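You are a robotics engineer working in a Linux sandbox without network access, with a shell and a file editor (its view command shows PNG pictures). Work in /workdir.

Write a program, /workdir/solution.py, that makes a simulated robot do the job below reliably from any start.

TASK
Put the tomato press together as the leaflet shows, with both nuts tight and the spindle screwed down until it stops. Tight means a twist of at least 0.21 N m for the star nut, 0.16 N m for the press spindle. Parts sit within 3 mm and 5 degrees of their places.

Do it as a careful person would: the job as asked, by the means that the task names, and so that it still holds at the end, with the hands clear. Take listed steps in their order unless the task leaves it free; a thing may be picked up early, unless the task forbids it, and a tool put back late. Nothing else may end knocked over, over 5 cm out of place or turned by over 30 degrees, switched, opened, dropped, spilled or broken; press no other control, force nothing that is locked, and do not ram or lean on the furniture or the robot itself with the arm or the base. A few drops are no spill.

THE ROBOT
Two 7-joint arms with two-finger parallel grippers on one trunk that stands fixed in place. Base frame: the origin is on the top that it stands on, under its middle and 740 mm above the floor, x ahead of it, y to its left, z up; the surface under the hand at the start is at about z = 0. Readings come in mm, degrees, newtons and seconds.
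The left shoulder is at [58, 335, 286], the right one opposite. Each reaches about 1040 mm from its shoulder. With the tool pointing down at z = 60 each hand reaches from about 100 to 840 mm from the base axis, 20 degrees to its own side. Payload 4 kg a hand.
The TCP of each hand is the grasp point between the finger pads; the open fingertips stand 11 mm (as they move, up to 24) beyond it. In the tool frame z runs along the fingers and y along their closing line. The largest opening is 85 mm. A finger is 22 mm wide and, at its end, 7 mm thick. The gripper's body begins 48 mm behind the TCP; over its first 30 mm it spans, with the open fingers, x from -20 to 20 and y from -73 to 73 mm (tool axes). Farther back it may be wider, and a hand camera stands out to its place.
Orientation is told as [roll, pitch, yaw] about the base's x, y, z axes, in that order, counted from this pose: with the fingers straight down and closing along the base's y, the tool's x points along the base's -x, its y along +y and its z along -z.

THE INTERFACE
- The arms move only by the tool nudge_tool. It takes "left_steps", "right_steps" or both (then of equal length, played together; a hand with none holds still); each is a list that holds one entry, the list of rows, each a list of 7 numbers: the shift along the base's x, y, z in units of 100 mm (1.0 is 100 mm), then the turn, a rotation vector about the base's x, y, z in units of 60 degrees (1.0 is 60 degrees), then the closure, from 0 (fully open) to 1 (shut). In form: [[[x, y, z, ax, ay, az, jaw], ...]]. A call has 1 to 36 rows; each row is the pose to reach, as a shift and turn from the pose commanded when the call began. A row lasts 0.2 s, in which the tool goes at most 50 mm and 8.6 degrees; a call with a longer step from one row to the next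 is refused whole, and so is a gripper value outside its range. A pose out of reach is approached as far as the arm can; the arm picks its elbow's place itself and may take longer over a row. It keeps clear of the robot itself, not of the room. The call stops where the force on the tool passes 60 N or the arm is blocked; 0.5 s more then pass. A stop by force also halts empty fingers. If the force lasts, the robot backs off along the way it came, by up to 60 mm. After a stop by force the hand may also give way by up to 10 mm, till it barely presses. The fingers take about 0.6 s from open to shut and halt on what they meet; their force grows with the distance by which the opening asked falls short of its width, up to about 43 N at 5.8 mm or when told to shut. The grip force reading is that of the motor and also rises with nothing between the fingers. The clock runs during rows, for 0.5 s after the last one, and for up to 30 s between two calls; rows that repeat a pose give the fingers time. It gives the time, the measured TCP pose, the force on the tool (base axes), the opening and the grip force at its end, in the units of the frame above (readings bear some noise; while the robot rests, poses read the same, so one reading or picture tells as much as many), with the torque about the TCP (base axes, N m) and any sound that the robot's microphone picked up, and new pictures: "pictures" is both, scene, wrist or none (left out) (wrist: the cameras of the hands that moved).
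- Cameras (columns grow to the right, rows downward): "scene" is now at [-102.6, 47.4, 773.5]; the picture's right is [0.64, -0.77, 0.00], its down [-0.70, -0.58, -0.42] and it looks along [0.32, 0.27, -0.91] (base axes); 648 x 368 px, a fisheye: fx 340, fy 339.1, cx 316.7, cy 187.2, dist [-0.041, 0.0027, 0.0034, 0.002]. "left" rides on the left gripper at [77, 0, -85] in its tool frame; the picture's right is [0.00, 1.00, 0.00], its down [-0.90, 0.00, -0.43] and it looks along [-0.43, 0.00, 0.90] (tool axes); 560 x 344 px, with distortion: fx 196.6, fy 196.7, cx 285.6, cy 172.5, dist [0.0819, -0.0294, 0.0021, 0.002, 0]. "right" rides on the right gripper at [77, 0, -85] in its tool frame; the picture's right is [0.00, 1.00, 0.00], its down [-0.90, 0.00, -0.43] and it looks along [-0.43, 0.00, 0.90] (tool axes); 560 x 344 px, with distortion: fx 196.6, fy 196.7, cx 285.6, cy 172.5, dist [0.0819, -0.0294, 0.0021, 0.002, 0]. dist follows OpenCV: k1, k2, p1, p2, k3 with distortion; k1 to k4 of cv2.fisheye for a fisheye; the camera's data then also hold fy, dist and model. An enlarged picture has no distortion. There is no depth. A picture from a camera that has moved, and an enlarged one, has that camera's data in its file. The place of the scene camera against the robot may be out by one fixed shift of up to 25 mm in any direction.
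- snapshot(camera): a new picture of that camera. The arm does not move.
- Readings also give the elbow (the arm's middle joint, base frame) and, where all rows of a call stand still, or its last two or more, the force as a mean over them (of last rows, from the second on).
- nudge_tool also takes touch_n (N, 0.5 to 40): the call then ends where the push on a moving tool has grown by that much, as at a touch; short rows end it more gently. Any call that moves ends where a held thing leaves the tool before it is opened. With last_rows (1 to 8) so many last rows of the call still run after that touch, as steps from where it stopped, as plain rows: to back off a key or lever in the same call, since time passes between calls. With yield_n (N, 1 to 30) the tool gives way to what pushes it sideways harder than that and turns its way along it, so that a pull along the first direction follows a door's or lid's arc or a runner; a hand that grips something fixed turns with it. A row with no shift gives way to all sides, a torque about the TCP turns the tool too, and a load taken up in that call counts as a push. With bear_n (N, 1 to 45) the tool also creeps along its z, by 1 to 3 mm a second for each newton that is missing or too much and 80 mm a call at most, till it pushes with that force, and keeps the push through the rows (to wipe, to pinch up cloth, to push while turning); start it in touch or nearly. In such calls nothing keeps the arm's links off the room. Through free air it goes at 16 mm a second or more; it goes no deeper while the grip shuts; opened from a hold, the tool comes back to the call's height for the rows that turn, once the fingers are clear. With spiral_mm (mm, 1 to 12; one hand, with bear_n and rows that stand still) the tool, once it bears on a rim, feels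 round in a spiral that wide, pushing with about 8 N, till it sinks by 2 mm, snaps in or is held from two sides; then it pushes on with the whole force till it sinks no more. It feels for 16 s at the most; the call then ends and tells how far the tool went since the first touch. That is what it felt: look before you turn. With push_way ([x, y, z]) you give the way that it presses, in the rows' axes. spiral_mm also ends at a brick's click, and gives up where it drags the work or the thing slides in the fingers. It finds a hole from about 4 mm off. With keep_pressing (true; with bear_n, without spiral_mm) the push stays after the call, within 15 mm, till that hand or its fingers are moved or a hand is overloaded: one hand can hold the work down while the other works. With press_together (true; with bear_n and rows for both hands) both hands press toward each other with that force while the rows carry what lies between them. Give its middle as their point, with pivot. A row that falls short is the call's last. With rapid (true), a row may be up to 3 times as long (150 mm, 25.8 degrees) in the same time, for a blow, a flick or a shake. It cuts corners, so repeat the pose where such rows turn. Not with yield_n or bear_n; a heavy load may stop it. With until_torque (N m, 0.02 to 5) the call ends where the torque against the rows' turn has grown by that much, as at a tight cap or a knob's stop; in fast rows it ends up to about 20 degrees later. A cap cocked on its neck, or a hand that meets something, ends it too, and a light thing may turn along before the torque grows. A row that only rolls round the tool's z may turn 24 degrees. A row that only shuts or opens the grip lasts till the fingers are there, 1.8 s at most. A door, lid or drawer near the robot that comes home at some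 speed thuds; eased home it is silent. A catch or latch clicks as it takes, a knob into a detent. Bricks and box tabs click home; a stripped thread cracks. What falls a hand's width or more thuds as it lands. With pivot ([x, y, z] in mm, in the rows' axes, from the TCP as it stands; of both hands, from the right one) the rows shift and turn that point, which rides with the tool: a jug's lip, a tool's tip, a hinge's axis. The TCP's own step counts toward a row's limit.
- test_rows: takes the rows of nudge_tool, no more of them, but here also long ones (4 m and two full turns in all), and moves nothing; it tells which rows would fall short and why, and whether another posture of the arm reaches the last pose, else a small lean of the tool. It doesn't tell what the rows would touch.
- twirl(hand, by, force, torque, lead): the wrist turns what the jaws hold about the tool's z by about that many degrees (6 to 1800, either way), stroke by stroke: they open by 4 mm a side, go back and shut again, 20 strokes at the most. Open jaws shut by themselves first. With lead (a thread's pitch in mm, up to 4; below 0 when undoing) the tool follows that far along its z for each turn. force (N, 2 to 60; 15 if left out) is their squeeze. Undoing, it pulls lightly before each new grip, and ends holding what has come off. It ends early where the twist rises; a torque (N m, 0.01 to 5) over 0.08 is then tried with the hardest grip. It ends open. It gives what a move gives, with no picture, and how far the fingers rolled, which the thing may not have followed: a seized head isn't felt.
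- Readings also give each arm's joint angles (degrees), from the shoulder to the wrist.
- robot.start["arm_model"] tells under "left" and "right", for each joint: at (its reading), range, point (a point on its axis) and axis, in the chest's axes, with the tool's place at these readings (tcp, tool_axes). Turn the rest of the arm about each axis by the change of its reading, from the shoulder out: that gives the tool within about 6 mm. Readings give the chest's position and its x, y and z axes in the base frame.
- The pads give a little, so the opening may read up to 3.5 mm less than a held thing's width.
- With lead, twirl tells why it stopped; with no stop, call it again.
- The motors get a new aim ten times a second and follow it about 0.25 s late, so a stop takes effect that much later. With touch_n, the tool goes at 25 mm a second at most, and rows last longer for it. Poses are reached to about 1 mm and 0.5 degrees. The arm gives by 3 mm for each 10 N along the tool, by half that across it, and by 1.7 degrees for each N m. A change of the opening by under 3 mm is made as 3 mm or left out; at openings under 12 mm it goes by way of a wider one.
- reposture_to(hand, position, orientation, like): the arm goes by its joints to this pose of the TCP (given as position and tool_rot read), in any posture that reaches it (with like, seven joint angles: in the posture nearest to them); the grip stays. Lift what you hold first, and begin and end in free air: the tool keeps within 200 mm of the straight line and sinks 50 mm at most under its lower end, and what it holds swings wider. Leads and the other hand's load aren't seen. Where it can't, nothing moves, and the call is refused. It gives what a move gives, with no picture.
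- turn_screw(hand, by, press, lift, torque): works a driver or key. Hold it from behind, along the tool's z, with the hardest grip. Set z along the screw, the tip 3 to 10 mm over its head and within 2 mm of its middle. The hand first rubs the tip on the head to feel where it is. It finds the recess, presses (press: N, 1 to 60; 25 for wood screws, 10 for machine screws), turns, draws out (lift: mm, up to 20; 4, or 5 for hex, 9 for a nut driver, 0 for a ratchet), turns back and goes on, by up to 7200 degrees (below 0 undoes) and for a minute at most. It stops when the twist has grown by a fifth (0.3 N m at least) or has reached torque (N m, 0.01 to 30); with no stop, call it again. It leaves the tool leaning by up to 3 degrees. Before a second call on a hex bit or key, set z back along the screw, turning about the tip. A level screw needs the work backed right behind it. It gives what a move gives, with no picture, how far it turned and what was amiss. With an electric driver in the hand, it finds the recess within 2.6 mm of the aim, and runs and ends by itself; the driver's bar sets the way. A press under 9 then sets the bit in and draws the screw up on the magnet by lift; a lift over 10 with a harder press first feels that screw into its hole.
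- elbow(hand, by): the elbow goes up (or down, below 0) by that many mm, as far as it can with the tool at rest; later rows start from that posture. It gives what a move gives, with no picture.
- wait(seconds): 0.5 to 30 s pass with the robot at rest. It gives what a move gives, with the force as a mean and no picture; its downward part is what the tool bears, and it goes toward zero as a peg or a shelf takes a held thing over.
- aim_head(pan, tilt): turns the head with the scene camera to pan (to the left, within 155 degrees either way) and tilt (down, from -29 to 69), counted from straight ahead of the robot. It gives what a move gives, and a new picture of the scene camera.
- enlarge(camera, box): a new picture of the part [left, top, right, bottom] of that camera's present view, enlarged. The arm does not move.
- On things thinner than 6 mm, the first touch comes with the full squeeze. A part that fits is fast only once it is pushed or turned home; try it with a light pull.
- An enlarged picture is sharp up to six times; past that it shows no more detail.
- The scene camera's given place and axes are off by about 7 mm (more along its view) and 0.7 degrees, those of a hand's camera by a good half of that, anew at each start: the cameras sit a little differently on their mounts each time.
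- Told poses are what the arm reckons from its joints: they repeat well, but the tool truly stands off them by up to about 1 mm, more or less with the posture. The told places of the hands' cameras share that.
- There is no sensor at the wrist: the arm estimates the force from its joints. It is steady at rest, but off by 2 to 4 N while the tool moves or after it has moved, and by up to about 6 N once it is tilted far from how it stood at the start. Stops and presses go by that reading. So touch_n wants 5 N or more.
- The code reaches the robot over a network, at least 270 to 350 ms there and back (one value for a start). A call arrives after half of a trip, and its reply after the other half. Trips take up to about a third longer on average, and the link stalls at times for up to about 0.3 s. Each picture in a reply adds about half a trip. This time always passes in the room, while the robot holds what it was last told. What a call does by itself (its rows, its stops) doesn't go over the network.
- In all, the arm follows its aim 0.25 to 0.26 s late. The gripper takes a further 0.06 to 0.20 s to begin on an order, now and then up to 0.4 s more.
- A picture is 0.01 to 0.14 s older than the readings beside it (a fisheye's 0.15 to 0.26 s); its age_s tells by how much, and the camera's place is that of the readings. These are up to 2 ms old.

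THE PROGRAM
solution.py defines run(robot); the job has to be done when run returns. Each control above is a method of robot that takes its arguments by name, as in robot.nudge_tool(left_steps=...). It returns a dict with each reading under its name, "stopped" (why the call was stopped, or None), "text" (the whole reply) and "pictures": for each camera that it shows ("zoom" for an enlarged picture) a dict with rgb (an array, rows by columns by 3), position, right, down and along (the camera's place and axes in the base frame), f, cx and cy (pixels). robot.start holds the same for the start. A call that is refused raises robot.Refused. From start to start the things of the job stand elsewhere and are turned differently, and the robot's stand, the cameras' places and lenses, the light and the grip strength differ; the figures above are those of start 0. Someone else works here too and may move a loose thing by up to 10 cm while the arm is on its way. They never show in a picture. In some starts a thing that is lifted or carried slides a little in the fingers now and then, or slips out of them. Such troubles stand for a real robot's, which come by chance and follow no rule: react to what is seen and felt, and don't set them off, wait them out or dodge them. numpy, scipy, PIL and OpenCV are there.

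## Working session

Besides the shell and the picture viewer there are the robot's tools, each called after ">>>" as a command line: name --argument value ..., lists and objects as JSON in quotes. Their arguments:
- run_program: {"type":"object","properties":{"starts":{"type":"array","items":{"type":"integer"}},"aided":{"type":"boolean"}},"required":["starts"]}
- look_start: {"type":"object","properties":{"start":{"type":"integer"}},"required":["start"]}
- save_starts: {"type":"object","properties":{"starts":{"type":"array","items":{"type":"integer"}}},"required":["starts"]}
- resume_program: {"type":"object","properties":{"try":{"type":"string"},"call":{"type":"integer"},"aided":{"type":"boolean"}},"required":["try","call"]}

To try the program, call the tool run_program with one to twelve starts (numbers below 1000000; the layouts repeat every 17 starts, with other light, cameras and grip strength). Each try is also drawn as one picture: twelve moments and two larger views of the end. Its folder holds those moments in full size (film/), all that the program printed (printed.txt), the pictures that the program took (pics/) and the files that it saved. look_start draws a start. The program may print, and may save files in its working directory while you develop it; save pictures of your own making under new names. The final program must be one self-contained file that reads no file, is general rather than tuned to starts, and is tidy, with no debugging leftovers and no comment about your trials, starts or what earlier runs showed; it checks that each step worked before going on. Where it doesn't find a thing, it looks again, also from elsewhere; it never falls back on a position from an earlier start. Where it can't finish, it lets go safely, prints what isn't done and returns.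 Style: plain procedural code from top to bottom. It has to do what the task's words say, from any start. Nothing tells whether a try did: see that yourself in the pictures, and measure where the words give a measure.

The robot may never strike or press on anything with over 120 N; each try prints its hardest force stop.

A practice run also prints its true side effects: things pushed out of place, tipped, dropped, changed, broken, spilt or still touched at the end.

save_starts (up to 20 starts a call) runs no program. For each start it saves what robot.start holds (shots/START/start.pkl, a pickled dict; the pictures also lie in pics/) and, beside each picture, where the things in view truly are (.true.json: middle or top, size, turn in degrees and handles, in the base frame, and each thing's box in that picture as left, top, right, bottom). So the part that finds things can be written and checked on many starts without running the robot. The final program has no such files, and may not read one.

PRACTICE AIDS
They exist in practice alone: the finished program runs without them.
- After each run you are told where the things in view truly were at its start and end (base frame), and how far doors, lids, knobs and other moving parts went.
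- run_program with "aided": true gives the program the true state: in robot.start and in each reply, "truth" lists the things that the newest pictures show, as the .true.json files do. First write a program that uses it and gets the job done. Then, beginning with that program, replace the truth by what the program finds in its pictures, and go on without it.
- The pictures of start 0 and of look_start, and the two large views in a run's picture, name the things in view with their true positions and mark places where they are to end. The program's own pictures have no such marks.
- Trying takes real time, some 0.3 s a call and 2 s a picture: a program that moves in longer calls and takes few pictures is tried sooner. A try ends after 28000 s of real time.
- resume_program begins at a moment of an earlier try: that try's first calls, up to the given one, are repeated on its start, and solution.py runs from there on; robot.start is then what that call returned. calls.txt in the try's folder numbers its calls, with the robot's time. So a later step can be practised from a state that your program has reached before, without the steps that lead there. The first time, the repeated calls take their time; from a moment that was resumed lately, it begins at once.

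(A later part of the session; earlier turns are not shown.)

```bash
cd /workdir; cat src/h_find.py
```

```text
# ---------------------------------------------------------------- finding things

def things(*kinds):
    return [thing for thing in S['things'] if thing['kind'] in kinds]


def middle_of(thing):
    return apply(thing['pose'], SHAPES[thing['kind']]['middle'][None])[0]


def blocks_of(some):
    return [(SHAPES[thing['kind']]['solids'], thing['pose']) for thing in some]


def on_table(points, margin=0.0):
    """Which points lie over the press's stretch of the table."""
    x, y, _ = np.moveaxis(apply(inv(things('room')[0]['pose']), points), -1, 0)
    return (x > margin) & (x < TABLE_DEPTH - margin) & (y < -margin) & (y > margin - STRETCH)


def learn_table_tone(views):
    """The table's tone in each hand's camera, from the patch in front of the trunk."""
    patch = grid(span(80, 300, 10), span(-200, 450, 10), [0])
    for hand in {view['hand'] for view in views}:
        seen = [lookup(view['tone'], project(view, patch[in_sight(view, patch)])[0]) for view in views if view['hand'] == hand]
        S['table'][hand] = np.median(np.vstack(seen), 0)


def sort_colours(view):
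    """Give each pixel a colour by how its tone differs from the table's."""
    tone = cv2.GaussianBlur(view['tone'], (0, 0), 0.7) - S['table'][view['hand']].astype(np.float32)
    for reach in (0.05, 0.03):
        plain = (np.abs(tone[::3, ::3, 1:]).max(2) < reach) & (np.abs(tone[::3, ::3, 0]) < 0.7) & (view['open'][::3, ::3] > 0)
        if plain.mean() > 0.06:
            tone -= np.median(tone[::3, ::3][plain], 0)
    bright, red, yellow = np.moveaxis(tone, 2, 0)
    grey = np.abs(red) + np.abs(yellow) < 0.085
    weight = (grey & (view['open'] > 0) & (np.abs(bright) < 0.5))[::4, ::4].astype(np.float32)
    around = cv2.GaussianBlur(weight * bright[::4, ::4], (0, 0), 12) / (cv2.GaussianBlur(weight, (0, 0), 12) + 0.05)
    dim = (bright < cv2.resize(np.minimum(around, 0), bright.shape[::-1]) - 0.3) & (red + yellow < 0.03)
    blue = red + yellow < -0.085
    wood = (yellow + 0.25 * bright > 0.185) & (bright > -0.55) & (red > 0.06)
    view['colour'] = np.select([(red > 0.3) & (yellow < 0.5 * red - 0.08), wood, (yellow > 0.055) & (red > 0.06),
                                (blue & (bright < -0.05)) | dim, blue | (bright > 0.3), grey],
                               [RED, WOOD, BROWN, DARK, PALE, TABLE], OTHER).astype(np.uint8)


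def match(kind, pose, shifts, views, step):
    """How well edges and colours bear out a thing at the pose, moved by each of the shifts, to within a step."""
    shape, total, weight = SHAPES[kind], 0.0, 0.0
    for view in views:
        edges, shown = edge_scores(shape, pose, shifts, view, step / max(grain(view, apply(pose, shape['middle'][None])[0]), 0.1))
        total, weight = total + edges * colour_scores(shape, pose, shifts, view) * shown, weight + shown
    return total / (weight + 0.25)


def close_in(kind, pose, views, reach):
    """The best pose within reach of this one, moved and turned on the table."""
    middle = apply(pose, SHAPES[kind]['middle'][None])[0]
    shifts = grid(span(-reach, reach, reach / 4), span(-reach, reach, reach / 4), [0])
    turns = np.degrees(reach / SHAPES[kind]['radius']) * np.array([0, -0.3, 0.3, -0.6, 0.6, -1, 1])
    poses = [shift(*middle) @ turn(Z, a) @ shift(*-middle) @ pose for a in turns[:1 if looks_round(kind, pose) else 7]]
    scores = np.array([match(kind, turned, shifts, views, reach / 3) for turned in poses])
    best = np.unravel_index(scores.argmax(), scores.shape)
    return shift(*shifts[best[1]]) @ poses[best[0]], scores.max()


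def looks_round(kind, pose):
    return kind in ('plate', 'block', 'hoop', 'holder', 'nut', 'spindle') and lean(pose) < 10


def sweep(kind, rests, places, views, step):
    """For each place on the table, the best of these resting poses and its score."""
    scores = np.zeros((len(rests), len(places)))
    tiles = np.floor(places[:, :2] / max(0.45 * views[0]['eye'][2], 2 * SHAPES[kind]['radius'])) @ [1, 1000]
    for part in (tiles == key for key in np.unique(tiles)):
        middle = places[part].mean(0)
        facing = [view for view in views if in_sight(view, places[part] + 10 * Z).any() or kind == 'leaflet']
        for n, rest in enumerate(rests if facing else []):
            scores[n, part] = match(kind, shift(*middle) @ rest, places[part] - middle, facing, step)
    poses = np.array(rests)[scores.argmax(0)]
    poses[:, :3, 3] += places
    return poses, scores.max(0)


def find_room(views):
    """The table with the wall at its end and the railing along its front, from where its colour shows."""
    seen = np.zeros(len(CELLS), np.uint8)
    for view in views:
        seen |= at_cells(view, (view['colour'] == TABLE) & view['open'])
    cells = CELLS[cv2.morphologyEx(seen.reshape(MAP_SIZE, -1), cv2.MORPH_OPEN, np.ones((9, 9), np.uint8)).ravel() > 0]
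    rears, best = np.arange(-400, 1, 3), (0, 0, 0)
    for yaw in span(-90, 45, 0.5):
        across = np.sort(cells @ turn(Z, yaw)[:3, 0])
        counts = np.searchsorted(across, rears + TABLE_DEPTH - 10) - np.searchsorted(across, rears + 10)
        best = max(best, (counts.max(), yaw, rears[counts.argmax()]))
    pose = turn(Z, best[1]) @ shift(best[2])
    local = apply(inv(pose), cells)
    pose = pose @ shift(0, np.percentile(local[(local[:, 0] > 100) & (local[:, 0] < 500), 1], 99.7) + 5)
    return dict(kind='room', pose=fit(SHAPES['room'], pose, views, [10, 10, 0, 0, 0, 1], reaches=(14, 8, 5, 3))[0])


def at_cells(view, mask):
    """Which cells of the table's map show within this mask."""
    pixels, depth = project(view, CELLS)
    return (lookup(255 * mask.astype(np.uint8), pixels) == 255) & (depth > 50) & (depth < 1000)


def find_leaflets(views):
    room = things('room')[0]['pose']
    places = apply(room, grid(span(400, 700, 20), span(-2000, -200, 20), [0]))
    poses, scores = sweep('leaflet', [turn(Z, heading(room[:, 0]) + a) for a in span(-15, 15, 5)], places, views, 18)
    found = []
    for _ in range(2):
        pose, score = close_in('leaflet', close_in('leaflet', poses[scores.argmax()], views, 24)[0], views, 8)
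        scores[distance(poses, pose) < 420] = 0
        log('leaflet', round(score, 2), pose[:2, 3], heading(pose[:, 0]))  #dev
        if score > 0.22:
            found.append(dict(kind='leaflet', pose=fit(SHAPES['leaflet'], pose, views, [4, 4, 0, 0, 0, 1], reaches=(6, 4, 3))[0]))
    return found


def neighbours(thing):
    """The things that may hide a part of this one."""
    return [other for other in S['things'] if other is not thing and other['kind'] != 'room'
            and np.linalg.norm(middle_of(other) - middle_of(thing)) < SHAPES[other['kind']]['radius'] + SHAPES[thing['kind']]['radius'] + 130]


def shown_spots(thing, view):
    """The thing's spots that face the camera, their colours, and which of them nothing hides."""
    points, colours = facing_spots(SHAPES[thing['kind']], thing['pose'], view)
    shown = in_sight(view, points)
    for solids, pose in blocks_of(neighbours(thing) + [thing]) if shown.any() else []:
        shown[shown] = ~hidden(solids, pose, view['eye'], points[shown] + 1.5 * unit(view['eye'] - points[shown]))
    return points, colours, shown


def colours_seen(thing, view):
    """How much of a thing is in sight, and which shares of that have its own colour and the table's."""
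    points, colours, shown = shown_spots(thing, view)
    if not shown.any():
        return 0.0, 0.0, 0.0
    columns, rows = np.round(project(view, points[shown])[0]).astype(int).T
    found = view['colour'][rows, columns]
    return shown.mean(), np.mean(found & colours[shown] > 0), np.mean(found == TABLE)


def level_slack(pose, mm, degrees):
    """The slack, in a thing's own axes, for sliding and turning on the table."""
    upright = np.abs(pose[2, :3]) > 0.9
    return np.r_[mm * ~upright, degrees * upright]


def best_view(thing, views):
    """The view that shows a thing in most detail, and its blur there: a pixel's size, counted larger if a part is hidden."""
    blurs = [max(grain(view, middle_of(thing)), 0.2) / max(np.r_[shown_spots(thing, view)[2], 0].mean(), 1e-3) ** 2 for view in views]
    return views[np.argmin(blurs)], min(blurs)


def spout_first(pose, views):
    """This pose of the base or its opposite: the one with the spout where red has shown, till staves are in the press."""
    body = [solid for n, solid in enumerate(SHAPES['base']['solids']) if n != 2]
    for view in views if len(S['seated']) < 3 else []:
        for side in (1, -1):
            spots = apply(pose, side * grid([-5, 0, 5], [-100, -104, -108], [0]) + 27 * Z)
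            pixels = project(view, spots)[0]
            shown = in_sight(view, spots) & ~hidden(body, pose, view['eye'], ground(view, pixels))
            red, bare = (lookup(np.uint8(view['colour'] == colour), pixels)[shown].sum() for colour in (RED, TABLE))
            S['spout'] = S['spout'] - side * pose[:3, 1] * (float(red) - bare) / max(grain(view, spots[0]), 1)
    return pose @ turn(Z, 180 * (S['spout'] @ pose[:3, 1] > 0))


def settle(thing, views, reach):
    """Fit a thing to the best of the views. Returns whether edges and colours there bear it out."""
    kind, pose, shape = thing['kind'], thing['pose'], SHAPES[thing['kind']]
    view, thing['blur'] = best_view(thing, views)
    fine = max(0.8, 0.6 * grain(view, middle_of(thing)))
    options = dict(others=blocks_of(neighbours(thing)), reaches=np.geomspace(max(reach, 2 * fine), fine, 5))
    if kind == 'spindle' and lean(pose) > 10:
        pose, support = fit(shape, pose, [view], [5, 5, 0, 0, 0, 6], frame=inv(pose) @ shift(*middle_of(thing)), **options)
    elif kind == 'stave':
        side = np.abs(pose[2, :3]).argmax()
        level = twist(np.r_[0, 0, 0, np.cross(pose[:3, side] * np.sign(pose[2, side]), Z)]) @ pose
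        level = twist(np.r_[0, 0, 0, np.cross(level[:3, side] * np.sign(pose[2, side]), Z)]) @ level
        level[:3, 3] = ground(view, project(view, pose[None, :3, 3])[0], (16, 5, 50)[side])[0]
        free, free_support = fit(shape, pose, [view], [6, 6, 6, 8, 8, 8], **options)
        pose, support = fit(shape, level, [view], level_slack(level, 5, 6), **options)
        sunk = room_at(apply(pose, thing_points(kind)), [thing]).min() < -3.5
        if free_support > support + (-0.05 if sunk else 0.08) and free[2, 3] > level[2, 3] + 2 + 2 * fine:
            pose, support = free, free_support
    else:
        pose, support = fit(shape, pose, [view], level_slack(pose, 5, 0 if looks_round(kind, pose) else 4), **options)
    thing['pose'] = spout_first(pose, views) if kind == 'base' and support > 0.35 else pose
    shown, own, bare = colours_seen(thing, view)
    log('   fit', kind, middle_of(thing), 'lean %.1f blur %.2f support %.2f shown %.2f own %.2f bare %.2f' % (lean(pose), thing['blur'], support, shown, own, bare))  #dev
    return support > 0.35 and support * own > 0.33 and own > 0.65 and shown > 0.2


def explain(view, some):
    """Close the pixels that these things account for."""
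    for thing in some:
        own = np.bitwise_or.reduce(SHAPES[thing['kind']]['spot_colours']) if thing['kind'] in COUNTS else 255
        size = 1 + int(np.clip(1.5 / grain(view, middle_of(thing)), 1, 6)) + 4 * (thing['kind'] not in COUNTS)
        view['open'] = view['open'] & ~(covered(view, blocks_of([thing]), size) & ((view['colour'] != WOOD) | (own & WOOD > 0)))


def blobs(view, colour):
    """The open pixels of a colour, without those in thin streaks."""
    size = 3 + 2 * int(1.2 * view['f'] / view['eye'][2])
    return np.argwhere(cv2.erode((view['colour'] & colour > 0) * view['open'], np.ones((size, size), np.uint8)))[:, ::-1]


def discover(kind, views, rest_of):
    """Search what is left of the views for more things of a kind."""
    colour, anchor, period = SIGNS[kind]
    radius = SHAPES[kind]['radius']
    step = np.clip(radius / 10, 3.5, 9)
    poses, scores = [np.zeros((0, 4, 4))], [np.zeros(0)]
    signs = [blobs(view, colour) for view in rest_of]
    for tilt, support in RESTS.get(kind, [(0, 0)]):
        rest = resting(kind, turn(X, tilt), support)
        x, y, z = apply(rest, np.array([anchor], float))[0]
        places = np.vstack([ground(view, pixels, z) for view, pixels in zip(rest_of, signs)])
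        places = np.unique(np.round(places[on_table(places, 5)] / step) @ [1, 1j, 0]) * step
        if len(places) > 3:
            yaws = [0] if looks_round(kind, rest) else span(0, period, np.degrees(1.6 * step / radius))[1:]
            found = sweep(kind, [turn(Z, a) @ shift(-x, -y) @ rest for a in yaws], np.c_[places.real, places.imag, 0 * places.real], rest_of, step)
            poses, scores = poses + [found[0]], scores + [found[1]]
    poses, scores = np.vstack(poses), np.concatenate(scores)
    for _ in range(3 * COUNTS[kind] + 1):
        if not len(scores) or scores.max() < 0.1:
            break
        guess = poses[scores.argmax()]
        scores[(distance(poses, guess) < 3 * step) & (angle(poses, guess) < 25)] = 0
        pose, score = close_in(kind, guess, rest_of, step)
        if score < 0.15:
            continue
        thing = dict(kind=kind, pose=pose)
        if settle(thing, views, step):
            log('   new', kind, 'score %.2f' % score)  #dev
            S['things'].append(thing)
            points = apply(poses, np.array([anchor], float))[:, 0]
            before = np.sum([in_sight(view, points) for view in rest_of], 0)
            for view in rest_of:
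                explain(view, [thing])
            scores *= np.sum([in_sight(view, points) for view in rest_of], 0) > 0.5 * before
            if len(things(kind)) >= COUNTS[kind]:
                break


def unexplained(view):
    """A copy of the view in which only the table, and what is on it but not yet known, is open."""
    rest = dict(view, open=view['open'] & covered(view, [([cuboid(4, TABLE_DEPTH - 4, -1900, -2, 0, 1)], things('room')[0]['pose'])]))
    explain(rest, [thing for thing in S['things'] if thing['kind'] != 'room'])
    return rest


def forget(thing):
    S['things'] = [other for other in S['things'] if other is not thing]


def known(thing):
    return any(other is thing for other in S['things'])


def loose(*kinds):
    """The things of these kinds that are neither in a hand nor in the press."""
    return [thing for thing in things(*kinds) if not thing.get('hand') and 'seat' not in thing]


def follow_base():
    """What sits in the press goes where its base is."""
    S['things'] = [thing for thing in S['things'] if 'seat' not in thing]
    for base in things('base'):
        for thing in S['seated']:
            thing['pose'] = base['pose'] @ thing['seat']
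        S['things'] += S['seated']


def notice(views, wanted=None):
    """Bring the things up to date with these views; the wanted one is fitted anew in any case."""
    for view in views:
        sort_colours(view)
    for thing in sorted(loose(*COUNTS), key=lambda thing: -middle_of(thing)[2]):
        view, blur = best_view(thing, views)
        shown, own, bare = colours_seen(thing, view)
        before = dict(thing)
        doubt = (blur < 0.8 * thing['blur'] or bare > 0.15 or own < 0.6) and not (thing['kind'] == 'base' and S['seated'])
        if shown > 0.25 and (thing is wanted or doubt):
            if bare > 0.6 or not settle(thing, [view], np.clip(3 * thing['blur'], 3, 9)):
                thing.update(before)
                if blur < 2.5 or bare > 0.6:
                    log('   gone', thing['kind'], middle_of(thing), 'shown %.2f own %.2f bare %.2f' % (shown, own, bare))  #dev
                    forget(thing)
    follow_base()
    rest_of = [unexplained(view) for view in views] if any(len(things(kind)) < COUNTS[kind] for kind in COUNTS) else []
    for kind in COUNTS:
        if len(things(kind)) < COUNTS[kind] and (kind == 'base' or things('base') or not S['seated']):
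            discover(kind, views, rest_of)
            if kind == 'base':
                follow_base()
                rest_of = [unexplained(view) for view in views]


def map_clutter(views):
    """How far each cell of the table's map is from what else lies about."""
    strange, bare = np.zeros((2, len(CELLS)), bool)
    for view in views:
        rest = unexplained(view)
        strange |= at_cells(rest, (rest['colour'] & (PALE | BROWN | OTHER) > 0) & rest['open'])
        bare |= at_cells(view, (view['colour'] == TABLE) & view['open'])
    clutter = cv2.morphologyEx((strange & ~bare).reshape(MAP_SIZE, -1).astype(np.uint8), cv2.MORPH_OPEN, np.ones((3, 3), np.uint8))
    S['clutter'] = 5 * cv2.distanceTransform(1 - clutter, cv2.DIST_L2, 3) - 12
```

```bash
cd /workdir; cat src/i_plan.py; cat x4.py devrun.py rep.py ed.py; cat t40.py
```

```text
# ---------------------------------------------------------------- choosing grips and places

# a grip may mount a thing, stand it up, only carry it, or only press on it to drag it
FINAL, TURNING, CARRYING, DRAGGING = 1, 2, 3, 4
APPROACH = 40.0


def grips_at(point, up, closing, leans, width, rank, cost=0.0):
    """Grips from the side 'up' whose pads reach down to the point, leaning about the closing line."""
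    found = []
    for side, a in grid([1, -1], leans):
        along = turn(closing, a)[:3, :3] @ -up
        pose = shift(*(point + up * (8 * np.cos(np.radians(a)) + 11 * abs(np.sin(np.radians(a)))) - along * (fingertip(width) - 8)))
        pose[:3, :3] = np.c_[np.cross(side * closing, along), side * closing, along]
        found.append(dict(pose=pose, width=width, rank=rank, cost=cost + (a / 50) ** 2))
    return found


@functools.cache
def grips_on(kind):
    """All grips on a kind of thing; a grip's pose is that of the tool in the thing's frame."""
    grips, around = [], ring(1.0, 0, 24)
    if kind == 'stave':
        for end, face in grid([1, -1], [1, -1]):
            toward = end * face
            for place, cost in ((34, 0.0), (18, 0.3)):
                point = np.array([0, -3.8 * face, end * place])
                grips += grips_at(point, face * Y, X, toward * np.array([33, 44, 55]), 32, TURNING, cost - 0.5)
                grips += grips_at(point, face * Y, X, toward * np.array([-30, -15, 0, 18]), 32, CARRYING, 0.5 - cost)
        for end in (1, -1):
            for place, closing, width in ((0, Z, 36), (0, X, 2), (25, Z, 2), (-25, Z, 2), (25, X, 2), (-25, X, 2)):
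                grips += grips_at(np.array([0, 6 * end, place]), end * Y, closing, [0, 25, -25, 45, -45], width, DRAGGING, abs(place) / 25 - width / 60)
            grips += grips_at(28 * end * Z, end * Z, Y, [0, 15, -15], 10, FINAL)
            grips += grips_at(28 * end * Z, end * Z, Y, [35, -35], 10, CARRYING)
            grips += grips_at(28 * end * Z, end * Z, X, [0, 20, -20, 40, -40], 32, CARRYING)
    if kind in ('plate', 'block'):
        height, width = (24, 32) if kind == 'plate' else (16, 40)
        for closing in around[:12]:
            grips += grips_at(height * Z, Z, closing, [0, 20, -20], width, FINAL)
            grips += grips_at(height * Z, Z, closing, [40, -40], width, CARRYING)
    if kind == 'hoop':
        for closing in around:
            grips += grips_at(64.7 * closing + 4 * Z, Z, closing, [0], 19.5, FINAL)
            grips += grips_at(64.7 * closing + 4 * Z, Z, closing, [25, -25], 19.5, CARRYING)
    if kind == 'yoke':
        for x in (30, -30):
            grips += grips_at(np.array([x, 0, 38]), Z, Y, [0, 15, -15], 22.6, FINAL)
        for x in (30, -30, 62, -62):
            level = grips_at(np.array([x, 0, 38]), Z, Y, [0, 20, -20, 40, -40], 22.6, CARRYING, abs(x) / 30)
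            grips += level + [dict(grip, pose=shift(0, 0, 48) @ turn(X, a) @ shift(0, 0, -48) @ grip['pose'], width=26, cost=grip['cost'] + abs(a) / 6)
                              for grip in level for a in (12, -12, 21, -21)]
    if kind == 'nut':
        for closing in around[:12]:
            grips += [grip for a in (0, 3, -3, 6, -6) for grip in grips_at(10 * Z, Z, closing, [a], 29, FINAL, abs(a) / 2)]
            grips += grips_at(6 * Z, Z, closing, [20, -20, 40, -40], 29, CARRYING)
    if kind == 'spindle':
        up = turn(X, -LYING)[:3, 2]
        level = (grips_at(64.4 * Z - 8 * up, up, X, [-40, -20, 0, 20, 40], 53, CARRYING)
                 + grips_at(33 * Z - 9 * up, up, X, [-40, -20, 0, 20, 40], 12, CARRYING, 1))
        grips += [dict(grip, pose=turn(Z, a) @ grip['pose'], cost=grip['cost'] + abs(a) / 25) for grip in level for a in (0, 24, -24)]
        for closing in around[:12]:
            grips += grips_at(56 * Z, Z, closing, [0], 53, FINAL)
    return grips


def hand_costs(hand, tools, opening, skip):
    """What it costs to bring the hand to each of these poses along its fingers; 999 where it can't be."""
    costs = np.full(len(tools), 999.0)
    index = np.flatnonzero((tools[:, 2, 2] < -0.25) & (apply(tools, grid([-11, 11], [-opening / 2, opening / 2], [fingertip(opening)]))[..., 2].min(1) > -1.5))
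    room = np.full(len(index), 30.0)
    for back in (0, APPROACH):
        if len(index):
            room = np.minimum(room, hand_room(hand, tools[index] @ shift(0, 0, -back), opening, skip) - back / 10)
            index, room = index[room > 0.5], room[room > 0.5]
    if len(index):
        poses = np.vstack([tools[index], shift(0, 0, APPROACH) @ tools[index], tools[index] @ shift(0, 0, -APPROACH)])
        reach = postures(hand, poses)[1].reshape(3, -1).max(0)
        costs[index] = reach + 2 * np.maximum(0, 1 - room / 14) ** 2
    failures = sum(np.exp(-(distance(tools, tool) / 70) ** 2 - (angle(tools, tool) / 35) ** 2) for tool in S['shunned'])
    return np.where(failures > 1.9, 999, costs + 3 * failures)


def usable_grips(hand, thing, pose, rank):
    """The grips of this rank that the hand can take on the thing at this pose, the cheapest first."""
    grips = [grip for grip in grips_on(thing['kind']) if grip['rank'] == rank and abs(pose[2, :3] @ grip['pose'][:3, 1]) < 0.42]
    found = []
    for spare in (0,) if rank == DRAGGING else (11, 6):
        for width in {grip['width'] for grip in grips}:
            some = [grip for grip in grips if grip['width'] == width]
            costs = hand_costs(hand, pose @ np.array([grip['pose'] for grip in some]), width + spare, [thing])
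            found += [dict(grip, opening=width + spare, cost=grip['cost'] + cost) for grip, cost in zip(some, costs) if cost < 99]
        if found:
            break
    return sorted(found, key=lambda grip: grip['cost'])


def way_out(hand, thing, grip):
    """Shifts that free a gripped thing: straight up, or first out from under what is above it. None if there are none."""
    pose = thing['pose']
    ways = ring(1.0, 0, 8, heading(pose[:3, 2]))[[0, 4, 2, 6, 1, 3, 5, 7]]
    tight = min(load_room(hand, thing, pose[None])[0], 0) - 1.0
    for slide in [np.zeros(3), *(25 * ways), *(50 * ways[:2]), *(80 * ways[:2])]:
        corners = [slide + 1.5 * Z, slide + APPROACH * Z]
        steps = [corners[0] * part for part in span(0, 1, 0.2)] + [corners[0] + z * Z for z in span(0, APPROACH, 6)]
        poses = np.array([shift(*step) @ pose for step in steps])
        if (load_room(hand, thing, poses).min() > tight and hand_room(hand, poses @ grip['pose'], grip['width'], [thing]).min() > 0
                and postures(hand, poses[-1:] @ grip['pose'])[1][0] < 99):
            return corners if slide.any() else corners[1:]
    return None


def roll_costs(hand, start, tools):
    """A price on long ways and long turns of the wrist."""
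    first, lasts = to_polar(hand, start), to_polar(hand, tools)
    return np.abs(lasts[:, 5] - first[5]) / 400 + distance(start, tools) / 700


def best_seat(hand, thing, grip, start, seats):
    """Of the seats in the press, the cheapest for a thing held by this grip, and its cost."""
    tools = things('base')[0]['pose'] @ seats @ grip['pose']
    costs = hand_costs(hand, tools, grip['width'] + 6, [thing]) + roll_costs(hand, start, tools)
    if thing['kind'] in THREADS:
        costs += postures(hand, shift(0, 0, THREADS[thing['kind']][2] - seats[0, 2, 3]) @ tools)[1]
    return seats[costs.argmin()], costs.min()


def free_spots(thing):
    """Bare places on the table near the left arm, and the room around each."""
    spots = np.r_[arm_foot('left'), 0] + np.vstack([ring(r, 0, int(r / 5.5)) for r in span(230, 680, 35)])
    spots = spots[on_table(spots, 70)]
    room = np.min([room_at(spots + z * Z, [thing], 110) for z in (4, 45, 100)], 0)
    return spots, np.minimum(room, clutter_room(spots))


def best_spot(hand, thing, grip, start, rank):
    """A free place to set a thing down so that the left hand then has a grip of this rank: the pose and its cost."""
    kind, radius = thing['kind'], SHAPES[thing['kind']]['radius']
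    tilts = dict(stave=[0, 180] if rank == FINAL else [90, -90], spindle=[LYING]).get(kind, [0])
    rests = np.array([resting(kind, turn(Z, yaw) @ turn(X, tilt)) for yaw, tilt in grid(span(0, 340, 20), tilts)])
    rests = rests[((rests @ grip['pose'])[:, 2, 2] < -0.25)]
    spots, room = free_spots(thing)
    spots, room = spots[room > min(radius, 45)], room[room > min(radius, 45)]
    if not len(rests) or not len(spots):
        return None, 999
    poses = np.tile(rests, (len(spots), 1, 1))
    poses[:, :3, 3] += np.repeat(spots, len(rests), 0)
    polar = to_polar(hand, poses @ grip['pose'])
    # the arm has the most freedom at middling distances, with its fingers leaning outward farther out and inward nearer
    costs = (roll_costs(hand, start, poses @ grip['pose']) + distance(poses, things('base')[0]['pose']) / 700 + (polar[:, 5] / 170) ** 4
             + np.repeat(1 - room / 110, len(rests)) * 2 + ((polar[:, 1] - 450 + 4 * polar[:, 4]) / 250) ** 2)
    order = costs.argsort()
    for batch in np.array_split(order[:1500], max(1, len(order[:1500]) // 100)):
        corners = apply(poses[batch], SHAPES[kind]['corners'])
        batch = batch[on_table(corners, 25).all(1) & (clutter_room(corners).min(1) > 12) & (load_room(hand, thing, poses[batch]) > 12)]
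        total = costs[batch] + hand_costs(hand, poses[batch] @ grip['pose'], grip['opening'], [thing])
        for n in total.argsort()[:3]:
            if total[n] < 99 and usable_grips('left', thing, poses[batch[n]], rank):
                return poses[batch[n]], total[n]
    return None, 999


def plan_move(hand, thing, seats):
    """How to take a thing nearer to these seats, or with none just elsewhere: a grip, and the rank of grip that the move ends in."""
    aims = [(None, FINAL)] * (hand == 'left' and seats is not None) + [(FINAL, TURNING), (FINAL, FINAL), (FINAL, CARRYING)]
    if thing['kind'] == 'stave' and lean(thing['pose']) > 45:
        aims = [(FINAL, TURNING), (TURNING, TURNING), (TURNING, CARRYING)]
    for aim, rank in aims:
        plans = []
        for grip in usable_grips(hand, thing, thing['pose'], rank)[:12 if aim else None]:
            if plans and (len(plans) >= (1 if aim else 4) or grip['cost'] > plans[0]['cost']):
                break
            shifts, tool = way_out(hand, thing, grip), thing['pose'] @ grip['pose']
            if shifts is not None:
                cost = (best_spot(hand, thing, grip, tool, aim) if aim else best_seat(hand, thing, grip, tool, seats))[1]
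                cost += grip['cost'] + roll_costs(hand, tool_pose(hand), tool[None])[0] + 0.5 * len(shifts)
                plans += [dict(hand=hand, thing=thing, grip=grip, aim=aim, seats=seats, cost=cost)] * int(cost < 99)
        if plans:
            return min(plans, key=lambda plan: plan['cost'])
    return None


def plan_drag(hand, thing, seats):
    """How to drag a lying stave to where the fingers have room beside it."""
    pose = thing['pose']
    grips = usable_grips(hand, thing, pose, DRAGGING)[:6]
    if not grips:
        return None
    slides = np.vstack([ring(length, 0, 16) for length in (20, 40, 70, 110)])
    paths = np.array([[shift(*part * slide) @ pose for part in span(0, 1, 1 / 12)] for slide in slides])
    room = load_room(hand, thing, paths.reshape(-1, 4, 4)).reshape(len(slides), -1)
    farther = np.linalg.norm(paths[:, -1, :2, 3] - arm_foot(hand), axis=1) - np.linalg.norm(pose[:2, 3] - arm_foot(hand))
    costs = farther / 50 + np.linalg.norm(slides, axis=1) / 60 - room[:, -1] / 10
    free = np.flatnonzero((room.min(1) > min(room[0, 0], 3) - 1) & on_table(paths[:, -1, :3, 3], 45))
    plans = []
    for n in sorted(free, key=lambda n: costs[n]):
        grip = next((grip for grip in grips if hand_costs(hand, paths[n, ::3] @ grip['pose'], grip['opening'], [thing]).max() < 99), None)
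        if grip:
            then = usable_grips(hand, thing, paths[n, -1], TURNING) or usable_grips(hand, thing, paths[n, -1], CARRYING)
            cost = costs[n] + grip['cost'] + (then[0]['cost'] + (then[0]['rank'] == CARRYING) if then else 9)
            plans.append(dict(hand=hand, thing=thing, grip=grip, aim=DRAGGING, seats=seats, slide=slides[n], cost=cost))
    return min(plans, key=lambda plan: plan['cost'], default=None)


def plan_clearing(hand, thing, seats):
    """How to take away another part that keeps the hand from this one."""
    for other in neighbours(thing):
        if other['kind'] in PARTS and other['kind'] != thing['kind'] and 'seat' not in other:
            forget(other)
            helps = plan_move(hand, thing, seats)
            S['things'].append(other)
            plan = helps and plan_move(hand, other, None)
            if plan:
                return plan
    return None
class Late(BaseException): pass
_command=command
def command(name,**k):
    if S['read']['t']>LIMIT: raise Late()
    return _command(name,**k)
LIMIT=1950
def run(robot):
    import traceback
    try:
        begin(robot)
        for kind,place in JOB:
            log('STEP',kind,place,'cpu',round(time.process_time()))
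            try: ok=do_step(kind,place)
            except Exception: log(traceback.format_exc()); ok=False
            if not ok:
                print('FAIL',kind,place); log('FAIL',kind,place)
                if S['held']['left'] or S['held']['right'] or kind=='yoke': break
        park(S['active'])
    except Late: print('late')
import pickle,time,sys
NAMES={'basket stave':'stave','basket hoop':'hoop','press base':'base','press yoke':'yoke','pressing plate':'plate','star nut':'nut','thrust block':'block'}
def log(*a):
    open('log.txt','a').write('%.0f '%S['read']['t']+' '.join(str(np.round(x,1)) if isinstance(x,(float,np.ndarray,np.floating)) else str(x) for x in a).replace('\n',' | ')+'\n')
def truths():
    t=S.get('truth') or []
    return t['things'] if isinstance(t,dict) else t
def check(thing):
    c=[t for t in truths() if NAMES.get(t['name'])==thing['kind']]
    if not c: return ''
    t=min(c,key=lambda t:np.linalg.norm(np.array(t['centre'])-middle_of(thing)))
    return 'TRUE-est %s yaw %s tilt %s z %s'%(np.round(np.array(t['centre'])-middle_of(thing),1),t['yaw'],t['tilt'],t['foot_top_z'])
def keep(hand,reply):
    S['truth']=reply.get('truth'); picture=reply['pictures']['zoom']
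    p=dict(picture,hand=hand,gap=gap(hand),tool=tool_pose(hand),tag=sys._getframe(2).f_code.co_name,t=S['read']['t'],camera=S['camera'][hand],keys=[k for k in reply],q={h:joints(h) for h in SIDE},
           things=[{k:v for k,v in t.items() if k!='bounds'} for t in S['things']],truth=truths(),table=S['table'])
    p['rgb']=cv2.imencode('.png',p['rgb'])[1]
    S['npic']=S.get('npic',-1)+1; log('    pic',S['npic'],p['tag'])
    pickle.dump(p,open('views.pkl','ab'))
BASES={0: [209.0, 643.0], 1: [393.0, 300.0], 2: [322.0, 300.0], 3: [393.0, 229.0], 4: [252.0, 229.0], 5: [266.0, 540.0], 6: [274.0, 492.0], 7: [393.0, 300.0], 8: [266.0, 490.0], 9: [266.0, 590.0], 10: [193.0, 593.0], 11: [266.0, 490.0], 12: [266.0, 590.0], 13: [100.0, 606.0], 14: [266.0, 590.0], 15: [322.0, 300.0], 16: [393.0, 300.0]}
def layout(robot):
    t=robot.start['truth']; t=t['things'] if isinstance(t,dict) else t
    c=[x['centre'][:2] for x in t if x['name']=='press base'][0]
    return min(BASES,key=lambda s:np.linalg.norm(np.array(BASES[s])-c))
"""rep.py RUNPREFIX: one line per start with step times and events"""
import sys,glob,re
for d in sorted(glob.glob('/workdir/runs/%s_start*'%sys.argv[1]),key=lambda d:int(d.split('start')[1])):
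    out=[]; t0=0; ev=[]; name='begin'
    for l in open(d+'/log.txt'):
        w=l.split(); 
        if len(w)<2: continue
        t=float(w[0])
        if w[1]=='STEP': out.append('%s%.0f%s'%(name,t-t0,'('+''.join(ev)+')' if ''.join(ev) not in ('','P','PP') else '')); t0=t; ev=[]; name=w[2][:2]
        for k,c in dict(pick='P',drag='D',lost='L',spiral='s',REFUSED='R',FAIL='!FAIL',no='n',Traceback='!EXC',gone='g',SOUND='*').items():
            if w[1]==k: ev.append(c)
        if w[1]=='STOPPED' and w[2]!='twirl': ev.append('X')
        if w[1]=='pic' and w[3]=='search': ev.append('?')
    out.append('%s%.0f(%s)'%(name,t-t0,''.join(ev)))
    s=int(d.split('start')[1]); print(s,'L%d'%(s%17),' '.join(out))
def sub(f,a,b,n=1):
    f='/workdir/src/'+f+'.py' if '.' not in f else f
    s=open(f).read(); assert s.count(a)>=1,(f,a); open(f,'w').write(s.replace(a,b) if n==0 else s.replace(a,b,n))
def redo(f,name,text):
    """replace the top-level function 'name' in file f by text"""
    import re
    f='/workdir/src/'+f+'.py'; s=open(f).read(); a=s.index('def '+name+'(')
    m=re.search(r'\n\n\n(?=\S)',s[a:]); b=a+m.start()+1 if m else len(s)
    open(f,'w').write(s[:a]+text.strip('\n')+'\n'+s[b:])
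from dev import *
# t40.py run t1 t2 ...: pictures nearest in time (first of that time, optional tag after ':'), overlay of the model before the fit
R=records(sys.argv[1]); ims=[]
for a in sys.argv[2:]:
    t,_,tag=a.partition(':')
    i=min((i for i in range(len(R)) if R[i]['tag'].startswith(tag)),key=lambda i:abs(R[i]['t']-float(t))); p=R[i]; v=view_of(p)
    im=overlay(v,[(SHAPES[t['kind']],t['pose']) for t in p['things'] if t['kind'] in COUNTS and not os.environ.get('RAW')],1.6)
    cv2.putText(im,'%d t%.0f %s'%(i,p['t'],p['tag']),(5,15),0,.5,(255,255,255)); ims.append(im)
sheet(ims,2)
```

```bash
cd /workdir; cat dev.py; python3 rep.py 013; nproc; free -g
```

```text
import json,pickle,glob,sys,time,os
for _f in sorted(glob.glob('/workdir/src/[a-y]_*.py')): exec(compile(open(_f).read(),_f,'exec'))
job_survey=survey
np.set_printoptions(precision=2,suppress=True,linewidth=170)
MOUNT=np.eye(4); MOUNT[:3,:3]=np.array([[0,1,0],[-.9028,0,-.43],[-.43,0,.9028]]).T; MOUNT[:3,3]=77,0,-85
def rawview(p,rgb,fix=np.eye(4),opening=85.2):
    cam=np.eye(4); cam[:3,:3]=np.array([p['right'],p['down'],p['along']]).T; cam[:3,3]=p['position']
    c=cam@fix
    v=dict(told=cam,eye=c[:3,3],axes=c[:3,:3],f=p['f'],centre=np.array([p['cx'],p['cy']])-.5,tone=tones(rgb),rgb=rgb)
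    v['open']=np.pad(np.ones((340,556),np.uint8),2)
    if opening is not None: v['open']&=~covered(v,[(hand_solids(opening)[:7],c@inv(MOUNT))],3)
    return v
def loadview(f,fix=np.eye(4),opening=85.2):
    return rawview(json.load(open(f[:-4]+'.json')),cv2.imread(f)[...,::-1].copy(),fix,opening)
def setfix(v,fix):
    c=v['told']@fix; v['eye']=c[:3,3]; v['axes']=c[:3,:3]
def overlay(v,items,sc=2,others=(),gamma=1):
    im=cv2.resize((255*(v['rgb'][...,::-1]/255.)**gamma).astype('u1'),None,fx=sc,fy=sc,interpolation=cv2.INTER_CUBIC)
    for n,(sh,pose) in enumerate(items):
        i=shown_edges(sh,pose,v,others); i=i[in_sight(v,apply(pose,sh['points'][i]))] if len(i) else i; px=project(v,apply(pose,sh['points'][i]))[0]
        for p in (px+.5)*sc-.5: cv2.circle(im,(int(round(p[0])),int(round(p[1]))),1,[(0,255,0),(255,255,0),(255,0,255),(0,255,255)][n%4],-1)
    return im
def sheet(ims,cols,f='/workdir/pics/a.png'):
    H=max(i.shape[0] for i in ims);W=max(i.shape[1] for i in ims)
    M=np.zeros(((len(ims)+cols-1)//cols*H,cols*W,3),np.uint8)
    for k,i in enumerate(ims): M[k//cols*H:k//cols*H+i.shape[0],k%cols*W:k%cols*W+i.shape[1]]=i
    cv2.imwrite(f,M)
def plane(v,o,a,b,ur,vr,s,gs=10,gamma=1):
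    U,V=np.meshgrid(np.arange(ur[0],ur[1],1/s),np.arange(vr[0],vr[1],1/s))
    im=lookup(v['rgb'][...,::-1].copy(),project(v,np.array(o)+U[...,None]*np.array(a)+V[...,None]*np.array(b))[0])
    im=(255*(im/255.)**gamma).astype('u1'); g=im.copy()
    for x in range(-600,600,gs):
        cv2.line(g,(int((x-ur[0])*s),0),(int((x-ur[0])*s),5000),(0,255,255),1);cv2.line(g,(0,int((x-vr[0])*s)),(5000,int((x-vr[0])*s)),(0,255,255),1)
    im=cv2.addWeighted(im,.75,g,.25,0)
    for x in range(-600,600,gs):
        cv2.putText(im,str(x),(int((x-ur[0])*s)-8,10),0,.33,(255,255,0));cv2.putText(im,str(x),(0,int((x-vr[0])*s)+3),0,.33,(255,255,0))
    return im
from scipy.optimize import least_squares
import builtins
def parfit(build,par,free,views,fixes=None,reaches=(4,3,2,1.5,1,.7,.7),verbose=True):
    """build(par)->[(shape,pose)]; fixes: name->list of views whose hand-eye twist is par[name+i]"""
    G=globals(); par=dict(par)
    def setcams(p):
        for n,vs in (fixes or {}).items():
            for v in vs: setfix(v,twist(np.array([p[n+str(i)] for i in range(6)])*np.repeat([1,np.pi/180],3)))
    for reach in reaches:
        rec=[]; G['round']=lambda x:(rec.append(builtins.round(x)),rec[-1])[1]
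        items=build(par); setcams(par); obs=[]
        for v in views:
            for n,(sh,pose) in enumerate(items):
                if 'only' in v and n not in v['only']: continue
                i=shown_edges(sh,pose,v,[(s['solids'],q) for m,(s,q) in enumerate(items) if m!=n and 'only' not in v])
                if len(i): i=i[in_sight(v,apply(pose,sh['points'][i]))]
                if len(i)<3: continue
                px,nm,off,cl,dp=find_edges(v,apply(pose,sh['points'][i]),sh['along'][i]@pose[:3,:3].T,reach)
                obs.append((v,n,i,px+nm*off[:,None],nm,np.sqrt(cl)*dp/v['f']))
        def res(x):
            p=dict(par,**dict(zip(free,x))); it=iter(rec); G['round']=lambda x:next(it)
            items=build(p); setcams(p)
            return np.concatenate([((project(v,apply(items[n][1],items[n][0]['points'][i]))[0]-px)*nm).sum(1)*w for v,n,i,px,nm,w in obs]+[(x-x0)*.05])
        x0=np.array([par[k] for k in free],float)
        r=least_squares(res,x0,loss='cauchy',f_scale=reach/5,max_nfev=6,diff_step=None)
        par.update(zip(free,r.x)); del G['round']
    setcams(par)
    if verbose: print('med',np.median(np.abs(r.fun)).round(3),{k:float(np.round(par[k],2)) for k in free})
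    return par
def told_mount(start,hand):
    d=pickle.load(open(f'/workdir/shots/{start}/start.pkl','rb')); S['read']=d; p=d['pictures'][hand]
    return inv(tool_pose(hand))@rawview(p,p['rgb'])['told']
def six(p,n): return twist(np.array([p[n+str(i)] for i in range(6)])*np.repeat([1,np.pi/180],3))
def fingers(p):
    L=[]
    for s in (1,-1):
        m=np.array([1,s,1])
        for pts in ([[11,p['yi'],6],[11,p['yi'],p['zb']],[11,p['yo'],p['zb']],[11,p['yo'],p['zt']],[11,p['yi'],p['zt']]],
                    [[-11,p['fy'],6],[-11,p['fy'],-20]],[[7,p['fy'],p['zf']],[-6,p['fy'],p['zf']]],
                    [[11,0,p['mv']],[11,p['m1'],p['mz']],[11,p['m2'],p['mz']],[11,p['m2'],p['mz']-2.5]]):
            L.append((np.array(pts)*m,X))
        L.append((closed(ring(p['hr'],0,8))[:,[2,0,1]]+[11,s*p['hy'],p['hz']],X))
    return make_shape([cuboid(-1,1,-1,1,-200,-199,'dark','')],L,1.5)
def records(run):
    out=[]; f=open(f'/workdir/runs/{run}/views.pkl','rb')
    while True:
        try: out.append(pickle.load(f))
        except EOFError: return out
def setup(start):
    joint_table.cache_clear()
    d=pickle.load(open(f'/workdir/shots/{start%17}/start.pkl','rb'))
    S.update(read=dict(d),arm=d['arm_model'],chest=np.array(d['chest position']),things=[],held=dict(left=None,right=None),jaw=dict(left=0.,right=0.),told={},camera={})
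def view_of(p,hand=True):
    S.setdefault('camera',{})[p['hand']]=p['camera']
    v=make_view(p['hand'],p['tool'],dict(p,rgb=cv2.imdecode(p['rgb'],1)),p['gap'] if hand else None); v['told']=camera_pose(p); return v
def truth(start):
    T={}
    for c in ['scene','left','right']:
        for t in json.load(open(f'/workdir/shots/{start%17}/pics/000_{c}.true.json'))['things']: T[(t['name'],tuple(t['centre']))]=t
    return list(T.values())
def log(*a): print(*a)
def run_of(s): return f'009_start{s}' if s<9 else f'010_start{s}'
PAL=np.zeros((256,3),'u1'); PAL[[1,2,4,8,16,32,64]]=[(90,90,90),(0,220,255),(0,90,150),(0,0,255),(160,0,0),(255,255,255),(0,120,0)]
def survey(s):
    setup(s); S['table']={}; V=[view_of(p) for p in records(run_of(s)) if p['tag']=='survey']
    learn_table_tone(V); [sort_colours(v) for v in V]; return V

NAMES={'basket stave':'stave','basket hoop':'hoop','press base':'base','press yoke':'yoke','pressing plate':'plate','star nut':'nut','thrust block':'block'}
def true_of(p,thing):
    c=[t for t in p['truth'] if NAMES.get(t['name'])==thing['kind']]
    if not c: return ''
    t=min(c,key=lambda t:np.linalg.norm(np.array(t['centre'])-middle_of(thing)))
    return 'TRUE-est %s yaw %s tilt %s z %s'%(np.round(np.array(t['centre'])-middle_of(thing),1),t['yaw'],t['tilt'],t['foot_top_z'])
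17 L0 begin51 pl75 bl34 st50(Ps) st197(PPsssPs) st75(PPs) st144(PPgPPs) st104(PPss) st114(P*ggPPs) st108(P*gPPs) st116(PPPs) st76(PPs) st150(DDDPPs) ho62 yo94(PL?????*g????????????????????gg????????????????????g!FAIL)
18 L1 begin56 pl71 bl30 st31 st50(Ps) st80(gPPs) st102(ggPgPss) st99(PgPPs) st129(PgPPgPs) st106(PPgPs) st85(PPgP) st101(PPPs) st81(PPs) ho32 yo28 nu164(PgP) nu220(?????P) sp277(PgPP)
20 L3 begin56 pl51 bl28 st40 st251(gPgPsssPsss) st90(PX*LgggPgP) st110(PPPs) st125(gPX*LggPPs) st82(PgPP) st110(PPPs) st60 st116(PPPP) st89(DPP) ho29 yo37 nu195 nu213 sp260(PPP)
21 L4 begin46 pl80 bl35 st70(Ps) st92(PPs) st127(PPPPXsXs) st444(PgPsssPsssPsXssPX*LPss) st62 st107(PPgPs) st57 st305(PPggPgPgPgPgPggPPPPPPPP!FAIL) st103(gPPXss) st142(gPLgPPP) ho206(PPsssP) yo29 nu88(P)
22 L5 begin45 pl48 bl30 st289(PPssXsPsssPs) st106(PPss) st119(PggPPs) st191(gPPsXssPXs) st111(gPgPsXsXs) st133(PPPss) st56 st110(PPggPP) st189(PPsssPs) st133(gPPPPs) ho31 yo49(PXs) nu204 nu156(P)
23 L6 begin40(nnnnn) pl50 bl80(ggPP) st162(gPgPPss) st125(PPsXss) st91(gPPs) st94(PPs) st155(PgPPsss) st75(PPs) st82(PgPs) st115(PPPs) st61(PgP) st77 ho28(gP) yo30 nu223 nu231(?????PP) sp144(PgPPPP!FAIL)
24 L7 begin55 pl65 bl29 st64 st83(gPPP) st107(PPX*LPgP) st99(PPPs) st64(gPP) st55 st114(PX*LPgPgP) st209(PggPPPgPPPgPPs) st270(gPgPPPggDPPsXssP) st164(gPXLP*ggPX*L??????????gPP) ho49 yo27 nu214(PXs) nu216 sp90(P)
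26 L9 begin57 pl50 bl28 st286(PsssPsssPss) st974(PPXsssX*LPggPsssPsssPsssPsssX*LgPPsssgPsssgPXsssgPs) st104(PPss) st81(PPP) st115(PPssXs) st141(PPgPssXs) st95(PPPs) st19(P)
28 L11 begin50 pl48 bl30 st313(PPsssPsssPss) st78(PPs) st125(PggPPXLPs) st73 st85(PX*LPP) st125(gPPgP) st141(PPgPss) st242(PX*LggPggPX*LPggggPgDgPgPs) st203(ggggPgg????????????????????ggPPPPPgPgPgg!FAIL) st186(?????g???????????????ggggPgPggPgg????????????????????ggggPPgP!FAIL) ho74(ggPP) yo29(gP) nu161(P)
29 L12 begin51 pl49(gP) bl36 st95(PPs) st89(gPPs) st80(ggPPs) st85(PPs) st95(PPs) st116(gPgPPs) st115(PPss) st115(gPggPPs) st145(ggPPPgPs) st112(?????PPsXs) ho55(PgP) yo33 nu209 nu238 sp205(PPRP)
30 L13 begin43(nn) pl53 bl40 st53 st83(PPs) st59(PgP) st83(PPP) st228(PPgggPsssPss) st75(PPP) st76(PPP) st133(PXLPXLgPPggPs) st62 st162(PPsssP) ho74(Pss) yo61(PgP) nu212 nu221 sp207(PPXs)
32 L15 begin51 pl73(gP) bl30 st72(gPP) st60 st68(PgP) st66(PgP) st110(PPPs) st80(PggPP) st84(PPP) st86(PPs) st59 st86(DPgP) ho30 yo30 nu169(ggP) nu212 sp167(gggP)
2
               total        used        free      shared  buff/cache   available
Mem:               3           0           3           0           0           3
Swap:              0           0           0
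```

```bash
cd /workdir; for d in runs/013_start*; do echo $d $(grep STEP $d/log.txt | tail -1) $(ls $d/pics | wc -l) $(wc -l < $d/calls.txt); done; awk '$1>=370 && $1<=430' runs/013_start17/log.txt | grep -v "fit \|pic " | cut -c1-220 | head -40
```

```text
runs/013_start17 1356 STEP yoke 0 cpu 58 534 722
runs/013_start18 1465 STEP spindle 0 cpu 55 462 692
runs/013_start20 1682 STEP spindle 0 cpu 60 504 780
runs/013_start21 1905 STEP nut 0 cpu 73 660 1026
runs/013_start22 1844 STEP nut 1 cpu 57 540 843
runs/013_start23 1719 STEP spindle 0 cpu 53 492 780
runs/013_start24 1884 STEP spindle 0 cpu 71 582 889
runs/013_start26 1931 STEP stave 7 cpu 56 558 861
runs/013_start28 1802 STEP nut 0 cpu 94 684 948
runs/013_start29 1718 STEP spindle 0 cpu 55 480 732
runs/013_start30 1718 STEP spindle 0 cpu 54 514 788
runs/013_start32 1366 STEP spindle 0 cpu 62 416 632
370   lifted 10.1 [-0.3 -1.2 -1.5] [0.04, 0.09, -0.17]
375   load stave [ 1.4 -0.  -3.4] [-0.1  0.1  0.1] support 0.97 TRUE-est [-1.3 -1.7 -3.4] yaw -131.0 tilt 179 z [133.0, 234.0]
375   base [ 0.1  0.7 -0.1] [ 0. -0. -0.] -0.2 support 0.91 TRUE-est [ 0.2 -1.2  0.2] yaw -95.0 tilt 0 z [0.0, 112.0]
382   feel  [-0.3  0.2 -0.3] [ 1.4 -0.2 -0.9]
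382   load stave [-0.1 -0.   0.2] [0. 0. 0.] support 0.98 TRUE-est [-1.5 -2.2 -3.3] yaw -131.0 tilt 180 z [44.0, 144.0]
382   base [-0.2 -0.1  0.2] [ 0.  -0.   0.1] -0.0 support 0.86 TRUE-est [ 0.4 -1.  -0. ] yaw -95.0 tilt 0 z [0.0, 112.0]
386   feel stopped in row 7  [0.5 0.2 8.9] [ 0.5 -1.6  0.3]
386   seat height 2.9
404   spiral  | right_elbow: [19.0, -317.1, 704.0] | left joints allow a turn about the tool's z of: [240.0, -250.0] | the left tool went since the first touch: [0.0, 1.3, -1.0] | chest position: [-0.1, 0.0, 285.8] | che
407   sits [-1.1  0.6  2.4] [ 0.8 -0.6 -0.6] support 0.98 TRUE-est [-0.8 -1.   0. ] yaw -132.0 tilt 180 z [18.0, 118.0]
407 STEP stave 2 cpu 24
413  pick stave left [434.4 787.3   5. ] aim 1 lean 33.0 open 43 TRUE-est [-0.4 -0.3  0. ] yaw 21.0 tilt 90 z [0.0, 10.0]
416   feel  [ 0.2 -0.1  0.2] [ 3.4 -4.2 -0.2]
417   gap 32.0 [ 1.3 -3.5 -1.5] [-0.   0.4 -0.1]
419   lifted 32.0 [ 1.2 -2.5 -2.1] [0.63, 0.5, -0.06]
424   load stave [ 1.   0.  -0.3] [-0.  0.  0.] support 0.91 TRUE-est [ 1.3 -0.7 -0.3] yaw 80.0 tilt 0 z [126.0, 226.0]
427   load stave [ 0.6  0.  -0.2] [-0.  -0.9  0.1] support 0.98 TRUE-est [ 1.  -1.1  0.5] yaw 80.0 tilt 0 z [19.0, 119.0]
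430   feel  [-0.3  0.3  1.8] [-1.  -0.9  2.5]
```

```bash
cd /workdir; python3 t40.py 013_start17 375:check 382:check 382:locate 407:sits
```

```text
(no output)
```

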